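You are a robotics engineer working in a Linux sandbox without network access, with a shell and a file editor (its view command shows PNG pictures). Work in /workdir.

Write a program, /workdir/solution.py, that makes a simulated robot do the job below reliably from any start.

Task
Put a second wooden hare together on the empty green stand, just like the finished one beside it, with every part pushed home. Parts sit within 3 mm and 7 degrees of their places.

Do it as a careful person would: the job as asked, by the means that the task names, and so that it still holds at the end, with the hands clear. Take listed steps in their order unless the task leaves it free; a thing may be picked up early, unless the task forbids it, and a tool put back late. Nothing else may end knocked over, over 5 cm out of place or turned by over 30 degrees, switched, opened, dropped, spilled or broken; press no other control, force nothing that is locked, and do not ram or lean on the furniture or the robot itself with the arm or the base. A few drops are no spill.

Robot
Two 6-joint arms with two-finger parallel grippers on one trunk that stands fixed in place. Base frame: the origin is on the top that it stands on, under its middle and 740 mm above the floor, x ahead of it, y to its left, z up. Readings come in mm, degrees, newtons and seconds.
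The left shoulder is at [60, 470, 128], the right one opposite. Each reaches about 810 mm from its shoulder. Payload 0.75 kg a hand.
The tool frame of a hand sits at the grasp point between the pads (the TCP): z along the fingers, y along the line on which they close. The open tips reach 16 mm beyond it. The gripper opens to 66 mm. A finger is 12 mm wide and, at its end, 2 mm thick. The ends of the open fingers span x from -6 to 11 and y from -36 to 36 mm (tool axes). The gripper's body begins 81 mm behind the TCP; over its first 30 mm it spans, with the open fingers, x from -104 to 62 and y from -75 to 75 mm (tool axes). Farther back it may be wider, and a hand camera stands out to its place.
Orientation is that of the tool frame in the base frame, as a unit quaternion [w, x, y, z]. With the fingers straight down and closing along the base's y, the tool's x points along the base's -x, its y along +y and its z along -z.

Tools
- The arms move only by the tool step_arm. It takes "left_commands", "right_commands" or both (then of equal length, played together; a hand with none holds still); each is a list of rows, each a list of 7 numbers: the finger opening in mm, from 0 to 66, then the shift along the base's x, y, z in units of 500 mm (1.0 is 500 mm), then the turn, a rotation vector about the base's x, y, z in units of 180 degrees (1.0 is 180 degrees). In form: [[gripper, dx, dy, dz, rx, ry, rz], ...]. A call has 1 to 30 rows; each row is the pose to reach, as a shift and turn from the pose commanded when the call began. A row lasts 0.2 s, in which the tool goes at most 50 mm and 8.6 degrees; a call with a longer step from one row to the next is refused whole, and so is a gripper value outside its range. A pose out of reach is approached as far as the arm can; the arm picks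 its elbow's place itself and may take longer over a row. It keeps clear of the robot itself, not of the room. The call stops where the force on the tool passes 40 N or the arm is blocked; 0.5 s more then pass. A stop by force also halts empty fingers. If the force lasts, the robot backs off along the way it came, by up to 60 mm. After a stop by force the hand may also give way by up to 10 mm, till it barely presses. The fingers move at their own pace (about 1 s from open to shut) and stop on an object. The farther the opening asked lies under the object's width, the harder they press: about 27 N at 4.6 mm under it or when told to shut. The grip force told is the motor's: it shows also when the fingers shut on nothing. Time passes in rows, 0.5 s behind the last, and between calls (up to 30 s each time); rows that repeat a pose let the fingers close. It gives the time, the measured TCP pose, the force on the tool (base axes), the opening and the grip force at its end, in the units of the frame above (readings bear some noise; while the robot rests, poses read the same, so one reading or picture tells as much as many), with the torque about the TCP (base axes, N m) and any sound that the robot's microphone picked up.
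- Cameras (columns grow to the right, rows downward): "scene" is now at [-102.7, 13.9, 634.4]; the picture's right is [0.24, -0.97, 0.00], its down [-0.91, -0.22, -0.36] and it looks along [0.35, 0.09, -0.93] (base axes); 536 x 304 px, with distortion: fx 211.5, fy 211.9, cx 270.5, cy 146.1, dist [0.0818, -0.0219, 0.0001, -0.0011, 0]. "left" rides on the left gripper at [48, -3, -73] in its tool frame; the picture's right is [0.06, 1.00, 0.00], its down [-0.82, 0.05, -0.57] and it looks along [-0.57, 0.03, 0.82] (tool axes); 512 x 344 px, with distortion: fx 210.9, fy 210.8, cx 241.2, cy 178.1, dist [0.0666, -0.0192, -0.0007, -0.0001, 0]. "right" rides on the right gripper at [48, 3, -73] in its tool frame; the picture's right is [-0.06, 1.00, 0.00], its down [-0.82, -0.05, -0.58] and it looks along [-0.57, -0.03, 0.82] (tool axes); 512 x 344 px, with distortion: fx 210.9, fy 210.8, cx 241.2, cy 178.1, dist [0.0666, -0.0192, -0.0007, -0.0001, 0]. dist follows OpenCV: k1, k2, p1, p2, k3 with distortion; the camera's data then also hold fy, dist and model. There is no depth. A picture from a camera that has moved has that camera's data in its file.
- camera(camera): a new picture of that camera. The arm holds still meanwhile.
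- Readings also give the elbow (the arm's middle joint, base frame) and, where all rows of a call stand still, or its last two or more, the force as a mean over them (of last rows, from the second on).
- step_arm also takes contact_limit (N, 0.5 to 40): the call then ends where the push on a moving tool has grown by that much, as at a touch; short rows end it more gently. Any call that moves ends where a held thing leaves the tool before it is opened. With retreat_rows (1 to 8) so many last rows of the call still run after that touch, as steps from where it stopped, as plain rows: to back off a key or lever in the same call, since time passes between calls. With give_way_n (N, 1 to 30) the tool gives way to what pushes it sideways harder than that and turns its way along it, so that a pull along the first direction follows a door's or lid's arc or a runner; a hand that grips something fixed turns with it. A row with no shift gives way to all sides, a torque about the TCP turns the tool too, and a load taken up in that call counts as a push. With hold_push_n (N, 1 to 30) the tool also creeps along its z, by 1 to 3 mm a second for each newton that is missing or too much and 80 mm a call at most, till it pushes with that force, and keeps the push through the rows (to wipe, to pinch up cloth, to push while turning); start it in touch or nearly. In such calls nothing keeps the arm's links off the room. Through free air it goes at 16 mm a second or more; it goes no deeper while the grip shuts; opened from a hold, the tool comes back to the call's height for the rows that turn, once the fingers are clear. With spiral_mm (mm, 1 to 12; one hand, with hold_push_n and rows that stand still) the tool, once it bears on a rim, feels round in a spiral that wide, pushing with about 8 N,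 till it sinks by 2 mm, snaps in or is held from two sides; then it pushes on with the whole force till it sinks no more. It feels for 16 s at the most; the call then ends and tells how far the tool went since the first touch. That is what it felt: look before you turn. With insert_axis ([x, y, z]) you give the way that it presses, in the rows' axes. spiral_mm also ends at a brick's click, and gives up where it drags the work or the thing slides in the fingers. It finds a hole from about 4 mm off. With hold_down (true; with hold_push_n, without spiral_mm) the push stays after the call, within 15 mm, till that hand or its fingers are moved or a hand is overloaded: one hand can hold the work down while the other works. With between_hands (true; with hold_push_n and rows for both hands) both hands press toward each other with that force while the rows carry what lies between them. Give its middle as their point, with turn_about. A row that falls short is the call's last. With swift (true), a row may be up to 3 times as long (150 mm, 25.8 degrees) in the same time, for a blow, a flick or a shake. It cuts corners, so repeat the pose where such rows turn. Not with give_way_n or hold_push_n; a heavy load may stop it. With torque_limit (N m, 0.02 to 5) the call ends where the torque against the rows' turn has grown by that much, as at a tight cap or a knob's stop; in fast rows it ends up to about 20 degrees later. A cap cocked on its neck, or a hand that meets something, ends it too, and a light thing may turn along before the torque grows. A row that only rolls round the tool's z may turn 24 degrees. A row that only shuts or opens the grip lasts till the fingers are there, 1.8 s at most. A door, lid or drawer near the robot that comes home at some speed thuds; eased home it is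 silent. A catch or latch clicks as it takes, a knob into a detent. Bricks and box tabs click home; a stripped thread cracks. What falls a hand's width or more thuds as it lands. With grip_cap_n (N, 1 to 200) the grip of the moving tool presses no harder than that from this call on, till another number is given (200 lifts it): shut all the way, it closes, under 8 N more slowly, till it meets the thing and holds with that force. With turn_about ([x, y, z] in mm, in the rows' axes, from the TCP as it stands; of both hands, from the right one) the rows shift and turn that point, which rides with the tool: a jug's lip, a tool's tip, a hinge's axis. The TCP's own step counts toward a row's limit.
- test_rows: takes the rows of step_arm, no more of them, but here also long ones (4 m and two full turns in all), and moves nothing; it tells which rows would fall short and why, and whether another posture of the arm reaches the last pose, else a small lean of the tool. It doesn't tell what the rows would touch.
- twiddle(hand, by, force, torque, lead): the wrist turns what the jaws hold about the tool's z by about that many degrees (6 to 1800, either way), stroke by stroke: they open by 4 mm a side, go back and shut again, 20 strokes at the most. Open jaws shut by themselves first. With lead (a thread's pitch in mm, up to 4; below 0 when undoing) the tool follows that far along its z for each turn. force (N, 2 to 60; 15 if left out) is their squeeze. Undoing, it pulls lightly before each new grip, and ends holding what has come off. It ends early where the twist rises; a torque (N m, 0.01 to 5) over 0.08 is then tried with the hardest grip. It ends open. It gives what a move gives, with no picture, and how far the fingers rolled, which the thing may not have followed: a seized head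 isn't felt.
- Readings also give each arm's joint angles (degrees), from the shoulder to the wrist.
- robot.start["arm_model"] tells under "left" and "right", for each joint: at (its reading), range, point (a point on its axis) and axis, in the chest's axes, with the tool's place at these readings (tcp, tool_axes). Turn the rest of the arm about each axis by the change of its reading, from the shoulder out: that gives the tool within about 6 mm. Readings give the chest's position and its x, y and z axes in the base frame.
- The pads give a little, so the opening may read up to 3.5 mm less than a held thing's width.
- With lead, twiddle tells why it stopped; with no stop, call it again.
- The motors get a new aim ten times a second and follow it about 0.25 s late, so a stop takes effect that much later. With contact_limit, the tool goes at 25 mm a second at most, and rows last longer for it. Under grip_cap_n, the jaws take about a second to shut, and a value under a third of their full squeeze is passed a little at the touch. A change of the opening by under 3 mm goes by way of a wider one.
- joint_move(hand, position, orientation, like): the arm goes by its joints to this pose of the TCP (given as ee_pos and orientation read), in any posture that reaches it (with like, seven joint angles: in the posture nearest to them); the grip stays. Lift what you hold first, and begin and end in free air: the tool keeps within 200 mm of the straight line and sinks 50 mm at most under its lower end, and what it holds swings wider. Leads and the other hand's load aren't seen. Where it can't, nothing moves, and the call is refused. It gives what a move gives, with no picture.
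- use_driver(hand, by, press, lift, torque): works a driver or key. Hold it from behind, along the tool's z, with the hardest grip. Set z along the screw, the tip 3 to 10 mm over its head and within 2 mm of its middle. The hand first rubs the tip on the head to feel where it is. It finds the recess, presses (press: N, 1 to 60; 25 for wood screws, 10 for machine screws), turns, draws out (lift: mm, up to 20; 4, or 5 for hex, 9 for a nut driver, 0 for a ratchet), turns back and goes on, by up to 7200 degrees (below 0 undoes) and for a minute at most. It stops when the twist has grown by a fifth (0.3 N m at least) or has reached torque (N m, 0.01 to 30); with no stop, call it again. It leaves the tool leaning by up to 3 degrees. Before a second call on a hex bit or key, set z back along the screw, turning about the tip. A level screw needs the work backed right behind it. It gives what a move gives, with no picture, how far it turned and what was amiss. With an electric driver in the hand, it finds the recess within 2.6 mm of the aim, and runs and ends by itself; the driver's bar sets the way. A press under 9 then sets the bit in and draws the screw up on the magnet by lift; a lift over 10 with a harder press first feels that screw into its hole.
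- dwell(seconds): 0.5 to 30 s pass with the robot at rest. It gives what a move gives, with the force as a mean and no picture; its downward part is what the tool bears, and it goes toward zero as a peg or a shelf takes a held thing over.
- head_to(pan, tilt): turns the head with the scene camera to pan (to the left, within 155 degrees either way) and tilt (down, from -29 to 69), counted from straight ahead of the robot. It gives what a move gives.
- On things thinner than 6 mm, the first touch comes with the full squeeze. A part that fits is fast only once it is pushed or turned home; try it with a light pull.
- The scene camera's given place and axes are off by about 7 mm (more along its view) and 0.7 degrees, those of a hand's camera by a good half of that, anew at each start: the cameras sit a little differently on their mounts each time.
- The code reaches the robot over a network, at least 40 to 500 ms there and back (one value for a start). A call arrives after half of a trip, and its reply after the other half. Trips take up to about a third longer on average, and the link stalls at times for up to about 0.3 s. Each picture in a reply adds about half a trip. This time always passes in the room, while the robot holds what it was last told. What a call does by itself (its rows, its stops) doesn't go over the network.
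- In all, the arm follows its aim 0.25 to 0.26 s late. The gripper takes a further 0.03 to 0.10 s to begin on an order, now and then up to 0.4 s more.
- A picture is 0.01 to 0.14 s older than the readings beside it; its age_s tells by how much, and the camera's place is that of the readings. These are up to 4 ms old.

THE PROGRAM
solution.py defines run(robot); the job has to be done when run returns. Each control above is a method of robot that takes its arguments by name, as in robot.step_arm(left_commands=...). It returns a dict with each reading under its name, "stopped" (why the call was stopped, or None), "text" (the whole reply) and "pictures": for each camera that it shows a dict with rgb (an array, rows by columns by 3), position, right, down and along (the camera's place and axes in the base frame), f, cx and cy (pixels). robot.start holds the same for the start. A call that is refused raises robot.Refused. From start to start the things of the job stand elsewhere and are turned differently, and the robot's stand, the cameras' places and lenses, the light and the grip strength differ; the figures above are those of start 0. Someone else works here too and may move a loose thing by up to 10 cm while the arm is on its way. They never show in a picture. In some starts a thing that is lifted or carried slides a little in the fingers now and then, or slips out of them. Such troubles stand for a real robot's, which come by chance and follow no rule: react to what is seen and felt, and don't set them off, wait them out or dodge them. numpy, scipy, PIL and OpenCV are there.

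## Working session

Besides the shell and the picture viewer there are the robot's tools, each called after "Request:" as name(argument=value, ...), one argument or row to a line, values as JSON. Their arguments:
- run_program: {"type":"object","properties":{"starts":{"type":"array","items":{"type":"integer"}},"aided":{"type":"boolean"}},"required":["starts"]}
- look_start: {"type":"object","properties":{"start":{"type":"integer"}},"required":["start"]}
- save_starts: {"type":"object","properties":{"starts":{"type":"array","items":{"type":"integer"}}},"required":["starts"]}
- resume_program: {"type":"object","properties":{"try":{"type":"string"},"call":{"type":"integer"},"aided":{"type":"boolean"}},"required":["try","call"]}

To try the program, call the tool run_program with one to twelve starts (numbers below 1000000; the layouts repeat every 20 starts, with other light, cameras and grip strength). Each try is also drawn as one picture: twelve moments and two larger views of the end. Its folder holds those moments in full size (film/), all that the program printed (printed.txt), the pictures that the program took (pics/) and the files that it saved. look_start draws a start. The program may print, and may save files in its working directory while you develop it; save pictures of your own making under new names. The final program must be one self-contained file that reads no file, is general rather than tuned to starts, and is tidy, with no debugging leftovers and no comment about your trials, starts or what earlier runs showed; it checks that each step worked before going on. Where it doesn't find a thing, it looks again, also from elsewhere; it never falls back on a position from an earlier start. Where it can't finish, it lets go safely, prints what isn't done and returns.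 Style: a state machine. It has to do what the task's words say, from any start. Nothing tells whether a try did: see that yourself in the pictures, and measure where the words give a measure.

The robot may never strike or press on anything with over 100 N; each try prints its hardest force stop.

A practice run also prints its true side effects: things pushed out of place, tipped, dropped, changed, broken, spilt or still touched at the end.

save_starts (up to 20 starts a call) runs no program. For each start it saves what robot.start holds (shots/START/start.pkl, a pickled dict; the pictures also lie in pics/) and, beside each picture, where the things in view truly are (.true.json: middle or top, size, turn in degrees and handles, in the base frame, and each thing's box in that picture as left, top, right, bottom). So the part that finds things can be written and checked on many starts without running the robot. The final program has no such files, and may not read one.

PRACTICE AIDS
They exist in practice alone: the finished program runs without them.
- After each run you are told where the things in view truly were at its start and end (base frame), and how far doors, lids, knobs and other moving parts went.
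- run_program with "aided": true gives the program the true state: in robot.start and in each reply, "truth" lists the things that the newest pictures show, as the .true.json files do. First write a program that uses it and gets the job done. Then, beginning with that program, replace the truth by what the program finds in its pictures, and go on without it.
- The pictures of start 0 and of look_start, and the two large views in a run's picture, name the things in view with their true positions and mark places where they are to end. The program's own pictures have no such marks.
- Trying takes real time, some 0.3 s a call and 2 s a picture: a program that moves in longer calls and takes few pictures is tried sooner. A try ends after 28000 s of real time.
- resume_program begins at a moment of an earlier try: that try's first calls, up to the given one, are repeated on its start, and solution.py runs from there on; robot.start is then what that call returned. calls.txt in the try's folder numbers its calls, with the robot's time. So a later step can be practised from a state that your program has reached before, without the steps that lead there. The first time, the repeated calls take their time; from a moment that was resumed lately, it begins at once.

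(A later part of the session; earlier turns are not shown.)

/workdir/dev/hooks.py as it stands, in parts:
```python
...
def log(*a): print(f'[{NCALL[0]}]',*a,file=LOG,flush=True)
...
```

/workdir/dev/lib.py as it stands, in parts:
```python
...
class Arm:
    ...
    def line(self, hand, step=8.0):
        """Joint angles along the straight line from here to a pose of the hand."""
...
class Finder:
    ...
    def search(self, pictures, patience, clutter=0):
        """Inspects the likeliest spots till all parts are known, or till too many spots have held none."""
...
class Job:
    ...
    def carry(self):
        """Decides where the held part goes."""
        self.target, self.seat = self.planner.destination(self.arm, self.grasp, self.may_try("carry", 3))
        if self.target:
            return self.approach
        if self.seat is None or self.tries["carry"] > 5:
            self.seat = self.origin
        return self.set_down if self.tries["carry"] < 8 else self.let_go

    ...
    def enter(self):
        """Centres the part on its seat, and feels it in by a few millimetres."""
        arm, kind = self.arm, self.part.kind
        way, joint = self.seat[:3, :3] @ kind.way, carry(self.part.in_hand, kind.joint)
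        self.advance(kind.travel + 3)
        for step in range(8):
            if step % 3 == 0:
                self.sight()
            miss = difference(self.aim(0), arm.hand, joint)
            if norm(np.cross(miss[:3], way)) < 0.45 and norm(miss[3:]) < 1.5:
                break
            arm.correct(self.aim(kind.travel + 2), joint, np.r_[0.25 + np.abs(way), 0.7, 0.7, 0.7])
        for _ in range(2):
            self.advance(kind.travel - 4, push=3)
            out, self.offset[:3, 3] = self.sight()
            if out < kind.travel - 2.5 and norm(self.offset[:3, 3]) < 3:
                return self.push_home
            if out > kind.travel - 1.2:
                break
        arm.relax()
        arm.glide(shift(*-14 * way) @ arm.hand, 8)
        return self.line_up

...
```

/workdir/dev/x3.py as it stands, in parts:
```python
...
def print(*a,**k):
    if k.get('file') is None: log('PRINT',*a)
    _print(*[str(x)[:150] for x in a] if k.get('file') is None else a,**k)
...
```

Request:
run_program(
  starts=[20,21,23,25,26,28,30,32,36,38],
  aided=true,
)

```text
start 20: the program ran to its end; ended at 25 s after 20 calls; force stops 0; side effects: none; picture: runs/020_start20/film.png
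truly, at the start (base frame, mm): hare feet middle [100.0, 60.0, 11.0], turned 13.0 degrees; hare body middle [369.0, -246.0, 27.0], turned 89.0 degrees; hare arm middle [113.0, -40.0, 26.0], turned 74.0 degrees; hare arm middle [213.0, 148.0, 26.0], turned 124.0 degrees; bow collar middle [116.0, -276.0, 10.0], turned -102.0 degrees; hare head middle [304.0, 40.0, 20.0], turned -70.0 degrees; hare ear middle [150.0, 128.0, 39.0], turned 90.0 degrees; hare ear middle [150.0, 180.0, 39.0], turned 90.0 degrees; peg egg middle [336.0, -156.0, 22.0], turned -92.0 degrees; hare stand middle [190.0, 20.0, 27.0], turned 90.0 degrees; project board middle [195.0, 20.0, 10.0], turned 90.0 degrees; finished wooden hare middle [190.0, 282.0, 98.0], turned 90.0 degrees
truly, at the end (base frame, mm): hare feet middle [100.0, 60.0, 11.0], turned 13.0 degrees; hare body middle [369.0, -246.0, 27.0], turned 89.0 degrees; hare arm middle [113.0, -40.0, 26.0], turned 74.0 degrees; hare arm middle [213.0, 148.0, 26.0], turned 124.0 degrees; bow collar middle [116.0, -276.0, 10.0], turned -102.0 degrees; hare head middle [304.0, 40.0, 20.0], turned -70.0 degrees; hare ear middle [150.0, 128.0, 39.0], turned 90.0 degrees; hare ear middle [150.0, 180.0, 39.0], turned 90.0 degrees; peg egg middle [336.0, -156.0, 22.0], turned -92.0 degrees; finished wooden hare middle [190.0, 282.0, 98.0], turned 90.0 degrees; egg-shaped soap middle [80.0, -640.0, 9.0], turned 10.0 degrees
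Not done: feet not fitted, egg not fitted, body not fitted, arm not fitted, arm not fitted, collar not fitted, head not fitted, ear not fitted, ear no

start 21: the program ran to its end; ended at 1208 s after 831 calls; force stops 0; side effects: none; picture: runs/020_start21/film.png
truly, at the start (base frame, mm): hare feet middle [86.0, 114.0, 5.0], turned 179.0 degrees; hare body middle [446.0, -227.0, 22.0], turned -115.0 degrees; hare arm middle [297.0, -193.0, 26.0], turned -107.0 degrees; hare arm middle [168.0, 201.0, 26.0], turned -62.0 degrees; bow collar middle [393.0, 127.0, 4.0], turned 12.0 degrees; hare head middle [182.0, -50.0, 23.0], turned -147.0 degrees; hare ear middle [200.0, 178.0, 39.0], turned 90.0 degrees; hare ear middle [200.0, 230.0, 39.0], turned 90.0 degrees; peg egg middle [380.0, -36.0, 22.0], turned 117.0 degrees; finished wooden hare middle [240.0, 332.0, 98.0], turned 90.0 degrees; hare stand middle [240.0, 70.0, 27.0], turned 90.0 degrees; project board middle [245.0, 70.0, 10.0], turned 90.0 degrees
truly, at the end (base frame, mm): hare feet middle [252.0, 76.0, 27.0], turned 103.0 degrees; hare body middle [233.0, 71.0, 73.0], turned 103.0 degrees; hare arm middle [233.0, 92.0, 62.0], turned 103.0 degrees; hare arm middle [242.0, 52.0, 62.0], turned -77.0 degrees; bow collar middle [240.0, 73.0, 99.0], turned 105.0 degrees; hare head middle [237.0, 72.0, 120.0], turned 105.0 degrees; hare ear middle [239.0, 63.0, 157.0], turned 106.0 degrees; hare ear middle [235.0, 81.0, 157.0], turned 105.0 degrees; peg egg middle [257.0, 117.0, 33.0], turned 15.0 degrees; finished wooden hare middle [240.0, 332.0, 98.0], turned 90.0 degrees; egg-shaped soap middle [130.0, -590.0, 9.0], turned 10.0 degrees
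The hare is complete.

start 23: the program ran to its end; ended at 806 s after 698 calls; force stops 0; side effects: none; picture: runs/020_start23/film.png
truly, at the start (base frame, mm): hare feet middle [294.0, 73.0, 10.0], turned 30.0 degrees; hare body middle [2.0, -199.0, 28.0], turned -60.0 degrees; hare arm middle [218.0, -342.0, 9.0], turned -5.0 degrees; hare arm middle [74.0, -116.0, 20.0], turned 22.0 degrees; bow collar middle [198.0, -102.0, 10.0], turned -7.0 degrees; hare head middle [305.0, -259.0, 20.0], turned 28.0 degrees; hare ear middle [150.0, 128.0, 39.0], turned 90.0 degrees; hare ear middle [150.0, 180.0, 39.0], turned 90.0 degrees; peg egg middle [327.0, -34.0, 22.0], turned 165.0 degrees; hare stand middle [190.0, 20.0, 27.0], turned 90.0 degrees; project board middle [195.0, 20.0, 10.0], turned 90.0 degrees; finished wooden hare middle [190.0, 282.0, 98.0], turned 90.0 degrees
truly, at the end (base frame, mm): hare feet middle [197.0, 24.0, 27.0], turned 92.0 degrees; hare body middle [2.0, -199.0, 28.0], turned -60.0 degrees; hare arm middle [218.0, -342.0, 9.0], turned -5.0 degrees; hare arm middle [74.0, -116.0, 20.0], turned 22.0 degrees; bow collar middle [198.0, -102.0, 10.0], turned -7.0 degrees; hare head middle [305.0, -259.0, 20.0], turned 28.0 degrees; hare ear middle [150.0, 128.0, 39.0], turned 90.0 degrees; hare ear middle [150.0, 180.0, 39.0], turned 90.0 degrees; peg egg middle [210.0, 64.0, 33.0], turned -178.0 degrees; finished wooden hare middle [190.0, 282.0, 98.0], turned 90.0 degrees; egg-shaped soap middle [80.0, -640.0, 9.0], turned 10.0 degrees
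Setback: the egg would not enter its seat
Setback: the egg would not enter its seat
Not done: body not fitted, arm not fitted, arm not fitted, collar not fitted, head not fitted, ear not fitted, ear not fitted

start 25: the program ran to its end; ended at 931 s after 601 calls; force stops 0; side effects: none; picture: runs/020_start25/film.png
truly, at the start (base frame, mm): hare feet middle [144.0, -279.0, 11.0], turned 16.0 degrees; hare body middle [368.0, 85.0, 22.0], turned -151.0 degrees; hare arm middle [72.0, -94.0, 9.0], turned -101.0 degrees; hare arm middle [48.0, 178.0, 20.0], turned -56.0 degrees; bow collar middle [171.0, -178.0, 10.0], turned -88.0 degrees; hare head middle [331.0, -201.0, 17.0], turned -126.0 degrees; hare ear middle [150.0, 128.0, 39.0], turned 90.0 degrees; hare ear middle [150.0, 180.0, 39.0], turned 90.0 degrees; peg egg middle [244.0, -120.0, 28.0], turned 42.0 degrees; finished wooden hare middle [190.0, 282.0, 98.0], turned 90.0 degrees
truly, at the end (base frame, mm): hare feet middle [197.0, 30.0, 27.0], turned 89.0 degrees; hare body middle [178.0, 30.0, 73.0], turned 90.0 degrees; hare arm middle [72.0, -94.0, 9.0], turned -101.0 degrees; hare arm middle [181.0, 9.0, 62.0], turned -90.0 degrees; bow collar middle [184.0, 30.0, 99.0], turned 90.0 degrees; hare head middle [181.0, 30.0, 120.0], turned 90.0 degrees; hare ear middle [181.0, 39.0, 157.0], turned 90.0 degrees; hare ear middle [181.0, 20.0, 157.0], turned 90.0 degrees; peg egg middle [212.0, 69.0, 33.0], turned 1.0 degrees; finished wooden hare middle [190.0, 282.0, 98.0], turned 90.0 degrees; egg-shaped soap middle [80.0, -640.0, 9.0], turned 10.0 degrees
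Not done: arm not fitted

start 26: the program ran to its end; ended at 1030 s after 541 calls; force stops 0; side effects: none; picture: runs/020_start26/film.png
truly, at the start (base frame, mm): hare feet middle [358.0, 30.0, 8.0], turned 139.0 degrees; hare body middle [97.0, 145.0, 42.0], turned -50.0 degrees; hare arm middle [339.0, -236.0, 26.0], turned -125.0 degrees; hare arm middle [104.0, 52.0, 9.0], turned -92.0 degrees; bow collar middle [201.0, -117.0, 10.0], turned 158.0 degrees; hare head middle [282.0, -104.0, 23.0], turned -96.0 degrees; hare ear middle [200.0, 128.0, 39.0], turned 90.0 degrees; hare ear middle [200.0, 180.0, 39.0], turned 90.0 degrees; peg egg middle [115.0, 263.0, 22.0], turned 107.0 degrees; finished wooden hare middle [240.0, 282.0, 98.0], turned 90.0 degrees; hare stand middle [240.0, 20.0, 27.0], turned 90.0 degrees; project board middle [245.0, 20.0, 10.0], turned 90.0 degrees
truly, at the end (base frame, mm): hare feet middle [244.0, 14.0, 27.0], turned 89.0 degrees; hare body middle [225.0, 14.0, 73.0], turned 91.0 degrees; hare arm middle [229.0, -7.0, 62.0], turned -89.0 degrees; hare arm middle [104.0, 52.0, 9.0], turned -92.0 degrees; bow collar middle [232.0, 14.0, 99.0], turned 91.0 degrees; hare head middle [229.0, 14.0, 120.0], turned 91.0 degrees; hare ear middle [228.0, 23.0, 157.0], turned 91.0 degrees; hare ear middle [229.0, 4.0, 157.0], turned 91.0 degrees; peg egg middle [258.0, 54.0, 33.0], turned -89.0 degrees; finished wooden hare middle [240.0, 281.0, 98.0], turned 90.0 degrees; egg-shaped soap middle [130.0, -640.0, 9.0], turned 10.0 degrees
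Not done: arm not fitted

start 28: the program ran to its end; ended at 1520 s after 852 calls; force stops 1, the hardest at 42 N; side effects: none; picture: runs/020_start28/film.png
truly, at the start (base frame, mm): hare feet middle [344.0, -173.0, 5.0], turned 44.0 degrees; hare body middle [224.0, -112.0, 48.0], turned -63.0 degrees; hare arm middle [63.0, -20.0, 9.0], turned 100.0 degrees; hare arm middle [335.0, 4.0, 20.0], turned 110.0 degrees; bow collar middle [155.0, -315.0, 9.0], turned -79.0 degrees; hare head middle [317.0, -303.0, 17.0], turned -35.0 degrees; hare ear middle [150.0, 128.0, 39.0], turned 90.0 degrees; hare ear middle [150.0, 180.0, 39.0], turned 90.0 degrees; peg egg middle [65.0, 82.0, 22.0], turned -168.0 degrees; hare stand middle [190.0, 20.0, 27.0], turned 90.0 degrees; project board middle [195.0, 20.0, 10.0], turned 90.0 degrees; finished wooden hare middle [190.0, 282.0, 98.0], turned 90.0 degrees
truly, at the end (base frame, mm): hare feet middle [195.0, 12.0, 27.0], turned 89.0 degrees; hare body middle [176.0, 12.0, 73.0], turned 91.0 degrees; hare arm middle [63.0, -20.0, 9.0], turned 100.0 degrees; hare arm middle [179.0, 32.0, 62.0], turned 91.0 degrees; bow collar middle [183.0, 12.0, 99.0], turned 91.0 degrees; hare head middle [180.0, 12.0, 120.0], turned 91.0 degrees; hare ear middle [180.0, 2.0, 157.0], turned 91.0 degrees; hare ear middle [180.0, 21.0, 157.0], turned 91.0 degrees; peg egg middle [209.0, 52.0, 33.0], turned 179.0 degrees; finished wooden hare middle [190.0, 282.0, 98.0], turned 90.0 degrees; egg-shaped soap middle [80.0, -640.0, 9.0], turned 10.0 degrees
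Setback: the egg could not be lined up
Setback: the egg could not be lined up
Setback: stopped in row 1 (right hand): the force on the tool passed its limit at 42 N (the readings are from after the stop); the commanded pose is now the me
Not done: arm not fitted

start 30: the program ran to its end; ended at 1359 s after 892 calls; force stops 0; side effects: none; picture: runs/020_start30/film.png
truly, at the start (base frame, mm): hare feet middle [85.0, -233.0, 8.0], turned 170.0 degrees; hare body middle [367.0, -241.0, 28.0], turned 91.0 degrees; hare arm middle [67.0, -155.0, 20.0], turned -49.0 degrees; hare arm middle [178.0, -190.0, 26.0], turned -147.0 degrees; bow collar middle [221.0, -297.0, 10.0], turned -123.0 degrees; hare head middle [338.0, -36.0, 17.0], turned 32.0 degrees; hare ear middle [150.0, 128.0, 39.0], turned 90.0 degrees; hare ear middle [150.0, 180.0, 39.0], turned 90.0 degrees; peg egg middle [339.0, 78.0, 22.0], turned 21.0 degrees; hare stand middle [190.0, 20.0, 27.0], turned 90.0 degrees; project board middle [195.0, 20.0, 10.0], turned 90.0 degrees; finished wooden hare middle [190.0, 282.0, 98.0], turned 90.0 degrees
truly, at the end (base frame, mm): hare feet middle [193.0, 20.0, 27.0], turned 89.0 degrees; hare body middle [174.0, 20.0, 73.0], turned 90.0 degrees; hare arm middle [178.0, 0.0, 62.0], turned -90.0 degrees; hare arm middle [178.0, 41.0, 62.0], turned 90.0 degrees; bow collar middle [181.0, 20.0, 99.0], turned 90.0 degrees; hare head middle [178.0, 20.0, 120.0], turned 90.0 degrees; hare ear middle [178.0, 11.0, 157.0], turned 90.0 degrees; hare ear middle [178.0, 30.0, 157.0], turned 90.0 degrees; peg egg middle [208.0, 59.0, 33.0], turned 1.0 degrees; finished wooden hare middle [190.0, 282.0, 98.0], turned 90.0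 degrees; egg-shaped soap middle [80.0, -640.0, 9.0], turned 10.0 degrees
The hare is complete.

start 32: the program ran to its end; ended at 455 s after 310 calls; force stops 0; side effects: none; picture: runs/020_start32/film.png
truly, at the start (base frame, mm): hare feet middle [347.0, -73.0, 5.0], turned 158.0 degrees; hare body middle [33.0, -202.0, 28.0], turned -82.0 degrees; hare arm middle [189.0, -245.0, 26.0], turned 66.0 degrees; hare arm middle [268.0, 153.0, 26.0], turned -130.0 degrees; bow collar middle [256.0, -154.0, 10.0], turned -133.0 degrees; hare head middle [123.0, -76.0, 23.0], turned 12.0 degrees; hare ear middle [150.0, 178.0, 39.0], turned 90.0 degrees; hare ear middle [150.0, 230.0, 39.0], turned 90.0 degrees; peg egg middle [275.0, 10.0, 28.0], turned 43.0 degrees; hare stand middle [190.0, 70.0, 27.0], turned 90.0 degrees; project board middle [195.0, 70.0, 10.0], turned 90.0 degrees; finished wooden hare middle [190.0, 332.0, 98.0], turned 90.0 degrees
truly, at the end (base frame, mm): hare feet middle [188.0, 70.0, 27.0], turned 71.0 degrees; hare body middle [33.0, -202.0, 28.0], turned -82.0 degrees; hare arm middle [189.0, -245.0, 26.0], turned 66.0 degrees; hare arm middle [268.0, 153.0, 26.0], turned -130.0 degrees; bow collar middle [256.0, -154.0, 10.0], turned -133.0 degrees; hare head middle [123.0, -76.0, 23.0], turned 12.0 degrees; hare ear middle [150.0, 178.0, 39.0], turned 90.0 degrees; hare ear middle [150.0, 230.0, 39.0], turned 90.0 degrees; peg egg middle [214.0, 104.0, 33.0], turned -105.0 degrees; finished wooden hare middle [190.0, 332.0, 98.0], turned 90.0 degrees
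Not done: body not fitted, arm not fitted, arm not fitted, collar not fitted, head not fitted, ear not fitted, ear not fitted

start 36: the program ran to its end; ended at 1612 s after 969 calls; force stops 0; side effects: none; picture: runs/020_start36/film.png
truly, at the start (base frame, mm): hare feet middle [194.0, -268.0, 9.0], turned -78.0 degrees; hare body middle [211.0, -362.0, 22.0], turned 126.0 degrees; hare arm middle [418.0, 31.0, 20.0], turned -178.0 degrees; hare arm middle [366.0, 280.0, 11.0], turned 60.0 degrees; bow collar middle [399.0, 145.0, 4.0], turned 21.0 degrees; hare head middle [230.0, -68.0, 23.0], turned 172.0 degrees; hare ear middle [200.0, 178.0, 39.0], turned 90.0 degrees; hare ear middle [200.0, 230.0, 39.0], turned 90.0 degrees; peg egg middle [152.0, 48.0, 28.0], turned -43.0 degrees; finished wooden hare middle [240.0, 332.0, 98.0], turned 90.0 degrees; hare stand middle [240.0, 70.0, 27.0], turned 90.0 degrees; project board middle [245.0, 70.0, 10.0], turned 90.0 degrees
truly, at the end (base frame, mm): hare feet middle [263.0, 72.0, 27.0], turned 106.0 degrees; hare body middle [244.0, 67.0, 73.0], turned 107.0 degrees; hare arm middle [242.0, 88.0, 62.0], turned 107.0 degrees; hare arm middle [255.0, 48.0, 62.0], turned -73.0 degrees; bow collar middle [251.0, 69.0, 99.0], turned 107.0 degrees; hare head middle [248.0, 68.0, 120.0], turned 107.0 degrees; hare ear middle [251.0, 59.0, 157.0], turned 107.0 degrees; hare ear middle [246.0, 77.0, 157.0], turned 107.0 degrees; peg egg middle [265.0, 114.0, 33.0], turned -73.0 degrees; finished wooden hare middle [240.0, 332.0, 98.0], turned 90.0 degrees; egg-shaped soap middle [130.0, -590.0, 9.0], turned 10.0 degrees
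Setback: lost sight of the egg or its seat
Setback: lost sight of the egg or its seat
Setback: the egg would not enter its seat
The hare is complete.

start 38: the program ran to its end; ended at 1516 s after 1051 calls; force stops 0; side effects: wh collar is still touched; picture: runs/020_start38/film.png
truly, at the start (base frame, mm): hare feet middle [102.0, -155.0, 5.0], turned 133.0 degrees; hare body middle [332.0, 263.0, 48.0], turned 1.0 degrees; hare arm middle [323.0, -202.0, 26.0], turned 61.0 degrees; hare arm middle [367.0, 161.0, 11.0], turned 29.0 degrees; bow collar middle [344.0, -142.0, 9.0], turned -119.0 degrees; hare head middle [369.0, -34.0, 17.0], turned 85.0 degrees; hare ear middle [200.0, 178.0, 39.0], turned 90.0 degrees; hare ear middle [200.0, 230.0, 39.0], turned 90.0 degrees; peg egg middle [422.0, 170.0, 13.0], turned 74.0 degrees; hare stand middle [240.0, 70.0, 27.0], turned 90.0 degrees; project board middle [245.0, 70.0, 10.0], turned 90.0 degrees; finished wooden hare middle [240.0, 332.0, 98.0], turned 90.0 degrees
truly, at the end (base frame, mm): hare feet middle [246.0, 72.0, 27.0], turned 89.0 degrees; hare body middle [226.0, 72.0, 73.0], turned 90.0 degrees; hare arm middle [230.0, 51.0, 62.0], turned -90.0 degrees; hare arm middle [231.0, 93.0, 62.0], turned 90.0 degrees; bow collar middle [234.0, 74.0, 126.0], turned 85.0 degrees; hare ear middle [200.0, 178.0, 39.0], turned 90.0 degrees; hare ear middle [200.0, 230.0, 39.0], turned 90.0 degrees; peg egg middle [260.0, 110.0, 33.0], turned 0.0 degrees; hare stand middle [240.0, 72.0, 27.0], turned 90.0 degrees; project board middle [245.0, 70.0, 10.0], turned 90.0 degrees; finished wooden hare middle [240.0, 332.0, 98.0], turned 90.0 degrees
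Setback: the collar would not enter its seat
Setback: the collar would not enter its seat
EXC re(self.robot.camera(camera=self.side)["pictures"][self.side], self.tint)
                      ~~~~~~~~~~~~~~~~~^^^^^^^^^^^^^^^^^^
  File "solution.p
```

```bash
cd /workdir; cat runs/020_start20/log.txt | cut -c1-200 | head -20; for s in 21 23 25 26 28 30 32 36 38; do tail -n1 runs/020_start$s/log.txt; done
```

```text
[0] == survey t=0 cpu=0 
[8] == survey t=12 cpu=1 
[14] == survey t=18 cpu=2 
[20] == survey t=24 cpu=2 
[20] == finish t=24 cpu=2 
[20] PRINT Not done: feet not fitted, egg not fitted, body not fitted, arm not fitted, arm not fitted, collar not fitted, head not fitted, ear not fitted, ear not fitted
[20] cpu 2.109784752 rss 150
[831] cpu 209.943830085 rss 246
[698] cpu 172.683203413 rss 253
[601] cpu 146.28437657199999 rss 263
[541] cpu 160.76003522300002 rss 255
[852] cpu 370.019201252 rss 260
[892] cpu 207.566042459 rss 277
[310] cpu 85.259042093 rss 253
[969] cpu 257.31506195400004 rss 286
[1051] cpu 183.40880765699998 rss 304
```

```bash
cd /workdir/dev; cat > sm.py <<'E'
"""python sm.py RUN... : one line per insertion"""
import sys,re,glob
for run in sys.argv[1:]:
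  for f in sorted(glob.glob(f'/workdir/runs/{run}*/log.txt')):
    print('---',f.split('/')[-2]); line=''; state=''; last=None
    for l in open(f):
        m=re.match(r'\[(\d+)\] == (\w+) t=\S+ cpu=\S+ ?(\w*)',l)
        if m:
            if state=='enter' and last: line+=f' {last[0]:.1f}({last[1]:.1f})'+('' if m[2]=='push_home' else 'x')
            state=m[2]
            if state=='pick': print(line) if line else 0; line=f' [{m[1]}] {m[3]}'
            elif state in('set_down','let_go','examine','review','recover'): line+=' '+state
            elif state=='approach': line+=' A'
            continue
        m=re.search(r'sight out (\S+) aside \[(.*?)\]',l)
        if m: last=float(m[1]),sum(float(x)**2 for x in m[2].split())**.5
        m=re.search(r'judge \w+ \d out (\S+) (\S+)/',l)
        if m and state in('check','examine'): line+=f' J{m[1]}/{m[2]}'
        if 'PRINT' in l: line+=' !'+l.split('PRINT')[1].strip().replace('Setback: ','')[:34]
        if 'loose False' in l: line+=' gone'
        m=re.search(r' hare \[(.*?)\]',l)
        if m and state not in('examine','review','press'):
            v=[float(x) for x in m[1].split()]
            if (v[0]**2+v[1]**2)**.5>5 or abs(v[5])>3: line+=f' <{state[:4]} {v[0]:.0f},{v[1]:.0f},{v[5]:.0f}>'
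    print(line[:600])
E
python sm.py 020
```

```text
--- 020_start20
 !Not done: feet not fitted, egg not
--- 020_start21
 [105] feet A 20.4(0.1) J0.24/0.70
 [169] egg A 6.6(1.0) <push 4,-1,5> <chec 0,2,5> J-0.22/0.48
 [229] body set_down let_go
 [259] body A 10.2(0.7) J0.42/0.54
 [310] arm set_down let_go
 [342] arm A 7.9(0.6) J0.40/0.73
 [385] arm set_down let_go
 [412] arm A 7.3(0.5) J0.22/0.55
 [471] collar gone
 [481] collar A 20.4(1.1)x 20.5(1.1)x 15.8(0.8) J-0.32/0.61
 [585] head A 12.5(1.2)x 6.3(1.1) J0.34/0.73
 [663] ear A 5.0(0.6) J0.15/0.78
 [724] ear A 5.0(0.2) J0.10/0.75 review review !The hare is complete.
--- 020_start23
 [99] feet A 21.6(0.5) J-0.15/0.51
 [151] egg A 9.5(0.6)x 10.2(0.9)x 10.5(1.4)x 10.0(0.7)x 9.8(0.7)x 10.1(0.1)x 10.1(1.0)x 11.2(2.8)x !the egg would not enter its seat recover A 10.8(1.6)x 10.4(2.3)x 11.1(5.0)x 10.8(2.6)x 10.8(3.0)x 10.8(2.8)x 10.8(1.2)x 10.7(1.9)x !the egg would not enter its seat recover set_down let_go
 [617] egg A 4.6(0.7) J-0.36/0.41 review !Not done: body not fitted, arm not
--- 020_start25
 [108] feet A 19.6(0.3) J0.36/0.58
 [160] egg A 5.6(0.7) J-0.29/0.48
 [220] body A 11.1(0.6) J-0.15/0.39
 [282] arm A 11.6(1.3)x 7.8(0.5) J0.39/0.70
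 [369] collar A 16.1(0.6) J0.14/0.59
 [431] head A 8.8(0.5) J0.31/0.63
 [489] ear A 5.1(0.5) J-0.11/0.69
 [538] ear A 6.0(0.1) J-0.12/0.76 review !Not done: arm not fitted
--- 020_start26
 [102] feet A 20.7(0.3) J0.61/0.60
 [163] egg A 5.9(0.8) J-0.15/0.43
 [225] body A 11.9(0.3) J0.17/0.46
 [280] arm A 7.8(0.2) J0.09/0.59
 [334] collar A 13.3(0.2) J0.17/0.56
 [386] head A 7.1(0.4) J0.11/0.62
 [433] ear A 6.2(0.1) J-0.18/0.72
 [483] ear A 7.9(0.7) J0.05/0.69 review !Not done: arm not fitted
--- 020_start28
 [118] feet A 23.9(1.0)x 23.8(0.4)x 19.1(0.6) J0.38/0.33
 [227] egg A 10.8(1.9)x !the egg could not be lined up recover set_down let_go
 [317] egg A A !the egg could not be lined up recover A 5.7(0.4) J-0.16/0.46
 [408] body A 9.9(0.4) J0.26/0.39
 [466] arm A 8.1(0.8) J0.35/0.38
 [558] collar !stopped in row 1 (right hand): the recover
 [579] collar A 19.1(0.5)x 14.9(0.6) J-0.09/0.46
 [654] head A 7.5(0.7) J0.21/0.37
 [712] ear A 5.3(0.6) J-0.25/0.54
 [765] ear A 7.0(0.8) J-0.21/0.74 review review !Not done: arm not fitted
--- 020_start30
 [107] feet A 21.3(0.2) J0.58/0.61
 [160] egg A 10.9(1.0)x 10.8(1.4)x 9.4(0.6)x 9.7(0.6)x 9.6(0.8)x 5.5(0.7) J-0.22/0.47
 [356] body set_down let_go
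 [387] body A 11.6(1.1) J0.40/0.48
 [442] arm A 11.7(1.9)x 8.9(0.9) J0.73/0.69
 [524] arm set_down let_go
 [553] arm A 8.7(0.9) J0.59/0.59
 [602] collar A 20.2(1.2)x 15.9(0.7) J-0.17/0.53
 [671] head A 8.4(0.5) J0.06/0.59
 [717] ear A 10.4(1.8)x 6.9(0.6) J0.09/0.77
 [796] ear A 7.4(0.8) J-0.28/0.60 review review !The hare is complete.
--- 020_start32
 [109] feet A 26.0(2.4)x 20.0(0.1) J0.46/0.59
 [198] egg A 9.8(1.1)x 10.2(1.6)x 5.5(0.5) <push -1,5,-5> <push -4,4,-10> <chec -6,5,-11> J0.02/0.48 review !Not done: body not fitted, arm not
--- 020_start36
 [102] feet A 20.9(0.3) J0.34/0.66
 [156] egg A 5.9(0.7) <push 1,1,5> !lost sight of the egg or its seat recover A A <appr -0,-1,4> !lost sight of the egg or its seat recover set_down let_go
 [242] egg A <appr 7,-4,1> <appr 1,-0,7> <line 2,-1,5> <line -0,2,10> <line 0,2,10> 10.2(0.8)x 10.8(2.0)x 10.1(0.6)x 10.7(1.7)x 10.1(0.4)x 10.0(0.7)x 10.1(0.7)x 10.9(2.7)x !the egg would not enter its seat recover A 2.8(0.5) J-0.06/0.52
 [497] body set_down let_go
 [526] body A 13.4(0.7) J0.16/0.49
 [588] arm set_down let_go
 [618] arm A 8.3(0.2) J0.30/0.70
 [674] arm A 9.4(0.5) J0.38/0.52
 [719] collar A 15.7(0.5) J0.10/0.59
 [781] head A 9.1(0.3) J0.21/0.70
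 [842] ear A 5.2(0.5) J0.20/0.71
 [904] ear A 6.5(0.3) J-0.04/0.74 review !The hare is complete.
--- 020_start38
 [99] feet A 19.5(0.4) J0.61/0.69
 [164] egg A set_down let_go
 [206] egg A 3.0(0.3) J-0.06/0.46
 [255] body A 12.0(0.3) J0.44/0.49
 [309] arm set_down let_go
 [339] arm A 7.6(0.3) J0.28/0.54
 [387] arm A 8.1(0.6) J0.07/0.62
 [444] collar A 19.7(1.6)x 19.4(0.6)x 20.4(3.8)x 19.5(1.7)x 20.3(2.7)x 19.7(3.8)x 20.4(3.2)x 21.6(2.3)x !the collar would not enter its sea recover A 19.3(1.1)x 20.1(3.7)x 20.1(2.4)x 20.1(2.9)x 20.0(1.5)x 20.3(4.8)x 20.3(1.5)x 20.0(1.4)x !the collar would not enter its sea recover A 19.7(2.0)x 19.7(3.0)x 19.2(3.9)x 19.8(2.2)x 20.9(1.5)x 19.6(3.3)x !EXC re(self.robot.camera(camera=se
```

```bash
cd /workdir; wc -l src/*; ls dev runs | head -150
```

```text
    85 src/a_geometry.py
   139 src/b_shapes.py
   214 src/c_parts.py
   348 src/d_vision.py
   279 src/e_arm.py
   164 src/f_room.py
   144 src/g_planner.py
   381 src/h_finder.py
   363 src/i_job.py
  2117 total
dev:
an10.py
an11.py
an3.pkl
an3.py
an3b.py
an4.py
an5.py
an6.pkl
an6.py
an7.py
an8.py
an9.py
ba1.pkl
ba1.py
ba2.py
base.py
build.py
det1.py
e1.py
e2.py
e3.py
e4.py
e5.py
e6.py
e7.py
ed.py
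eg1.py
eg2.py
fake.py
fit_finger.py
fit_hare.py
fit_parts.py
fit_stand.py
fz.py
hooks.py
id1.pkl
id1.py
idp1.py
jm1.py
jm2.py
jm3.py
lag1.py
lag2.py
lag3.py
lag4.py
lg.sh
lib.py
models0.py
mont.py
mv.py
ov.py
paint.npy
par0.pkl
par1.pkl
pl1.py
pl2.py
pl2b.py
plot.py
pt1.py
pt2.py
sf.py
sf_all.py
sf_board.py
sf_body.py
sf_hare.py
show.py
show2.py
sim.py
sl1.py
sm.py
src_016
src_019
t1.py
t2.py
t3.py
t4.py
t5.py
t6.py
trk.py
tw1.py
tw2.py
vis0.py
wall1.py
x1.py
x2.py
x3.py
x4.py

runs:
002_start1
003_start0
004_start0
005_start0
006_start0
006_start12
006_start2
006_start8
007_start8
008_start0
008_start12
008_start2
009_start14
009_start17
009_start7
009_start9
010_start14
010_start17
010_start19
010_start2
010_start7
010_start9
011_start21
011_start22
011_start23
011_start24
012_start25
012_start26
014_start40
014_start44
014_start50
014_start58
015_start61
015_start63
015_start65
015_start66
015_start68
015_start76
016_start14
016_start15
016_start7
016_start9
017_start14
017_start15
017_start7
017_start9
018_start27
018_start29
018_start34
018_start35
018_start37
018_start39
019_start27
019_start29
019_start34
019_start35
019_start37
019_start39
020_start20
020_start21
```

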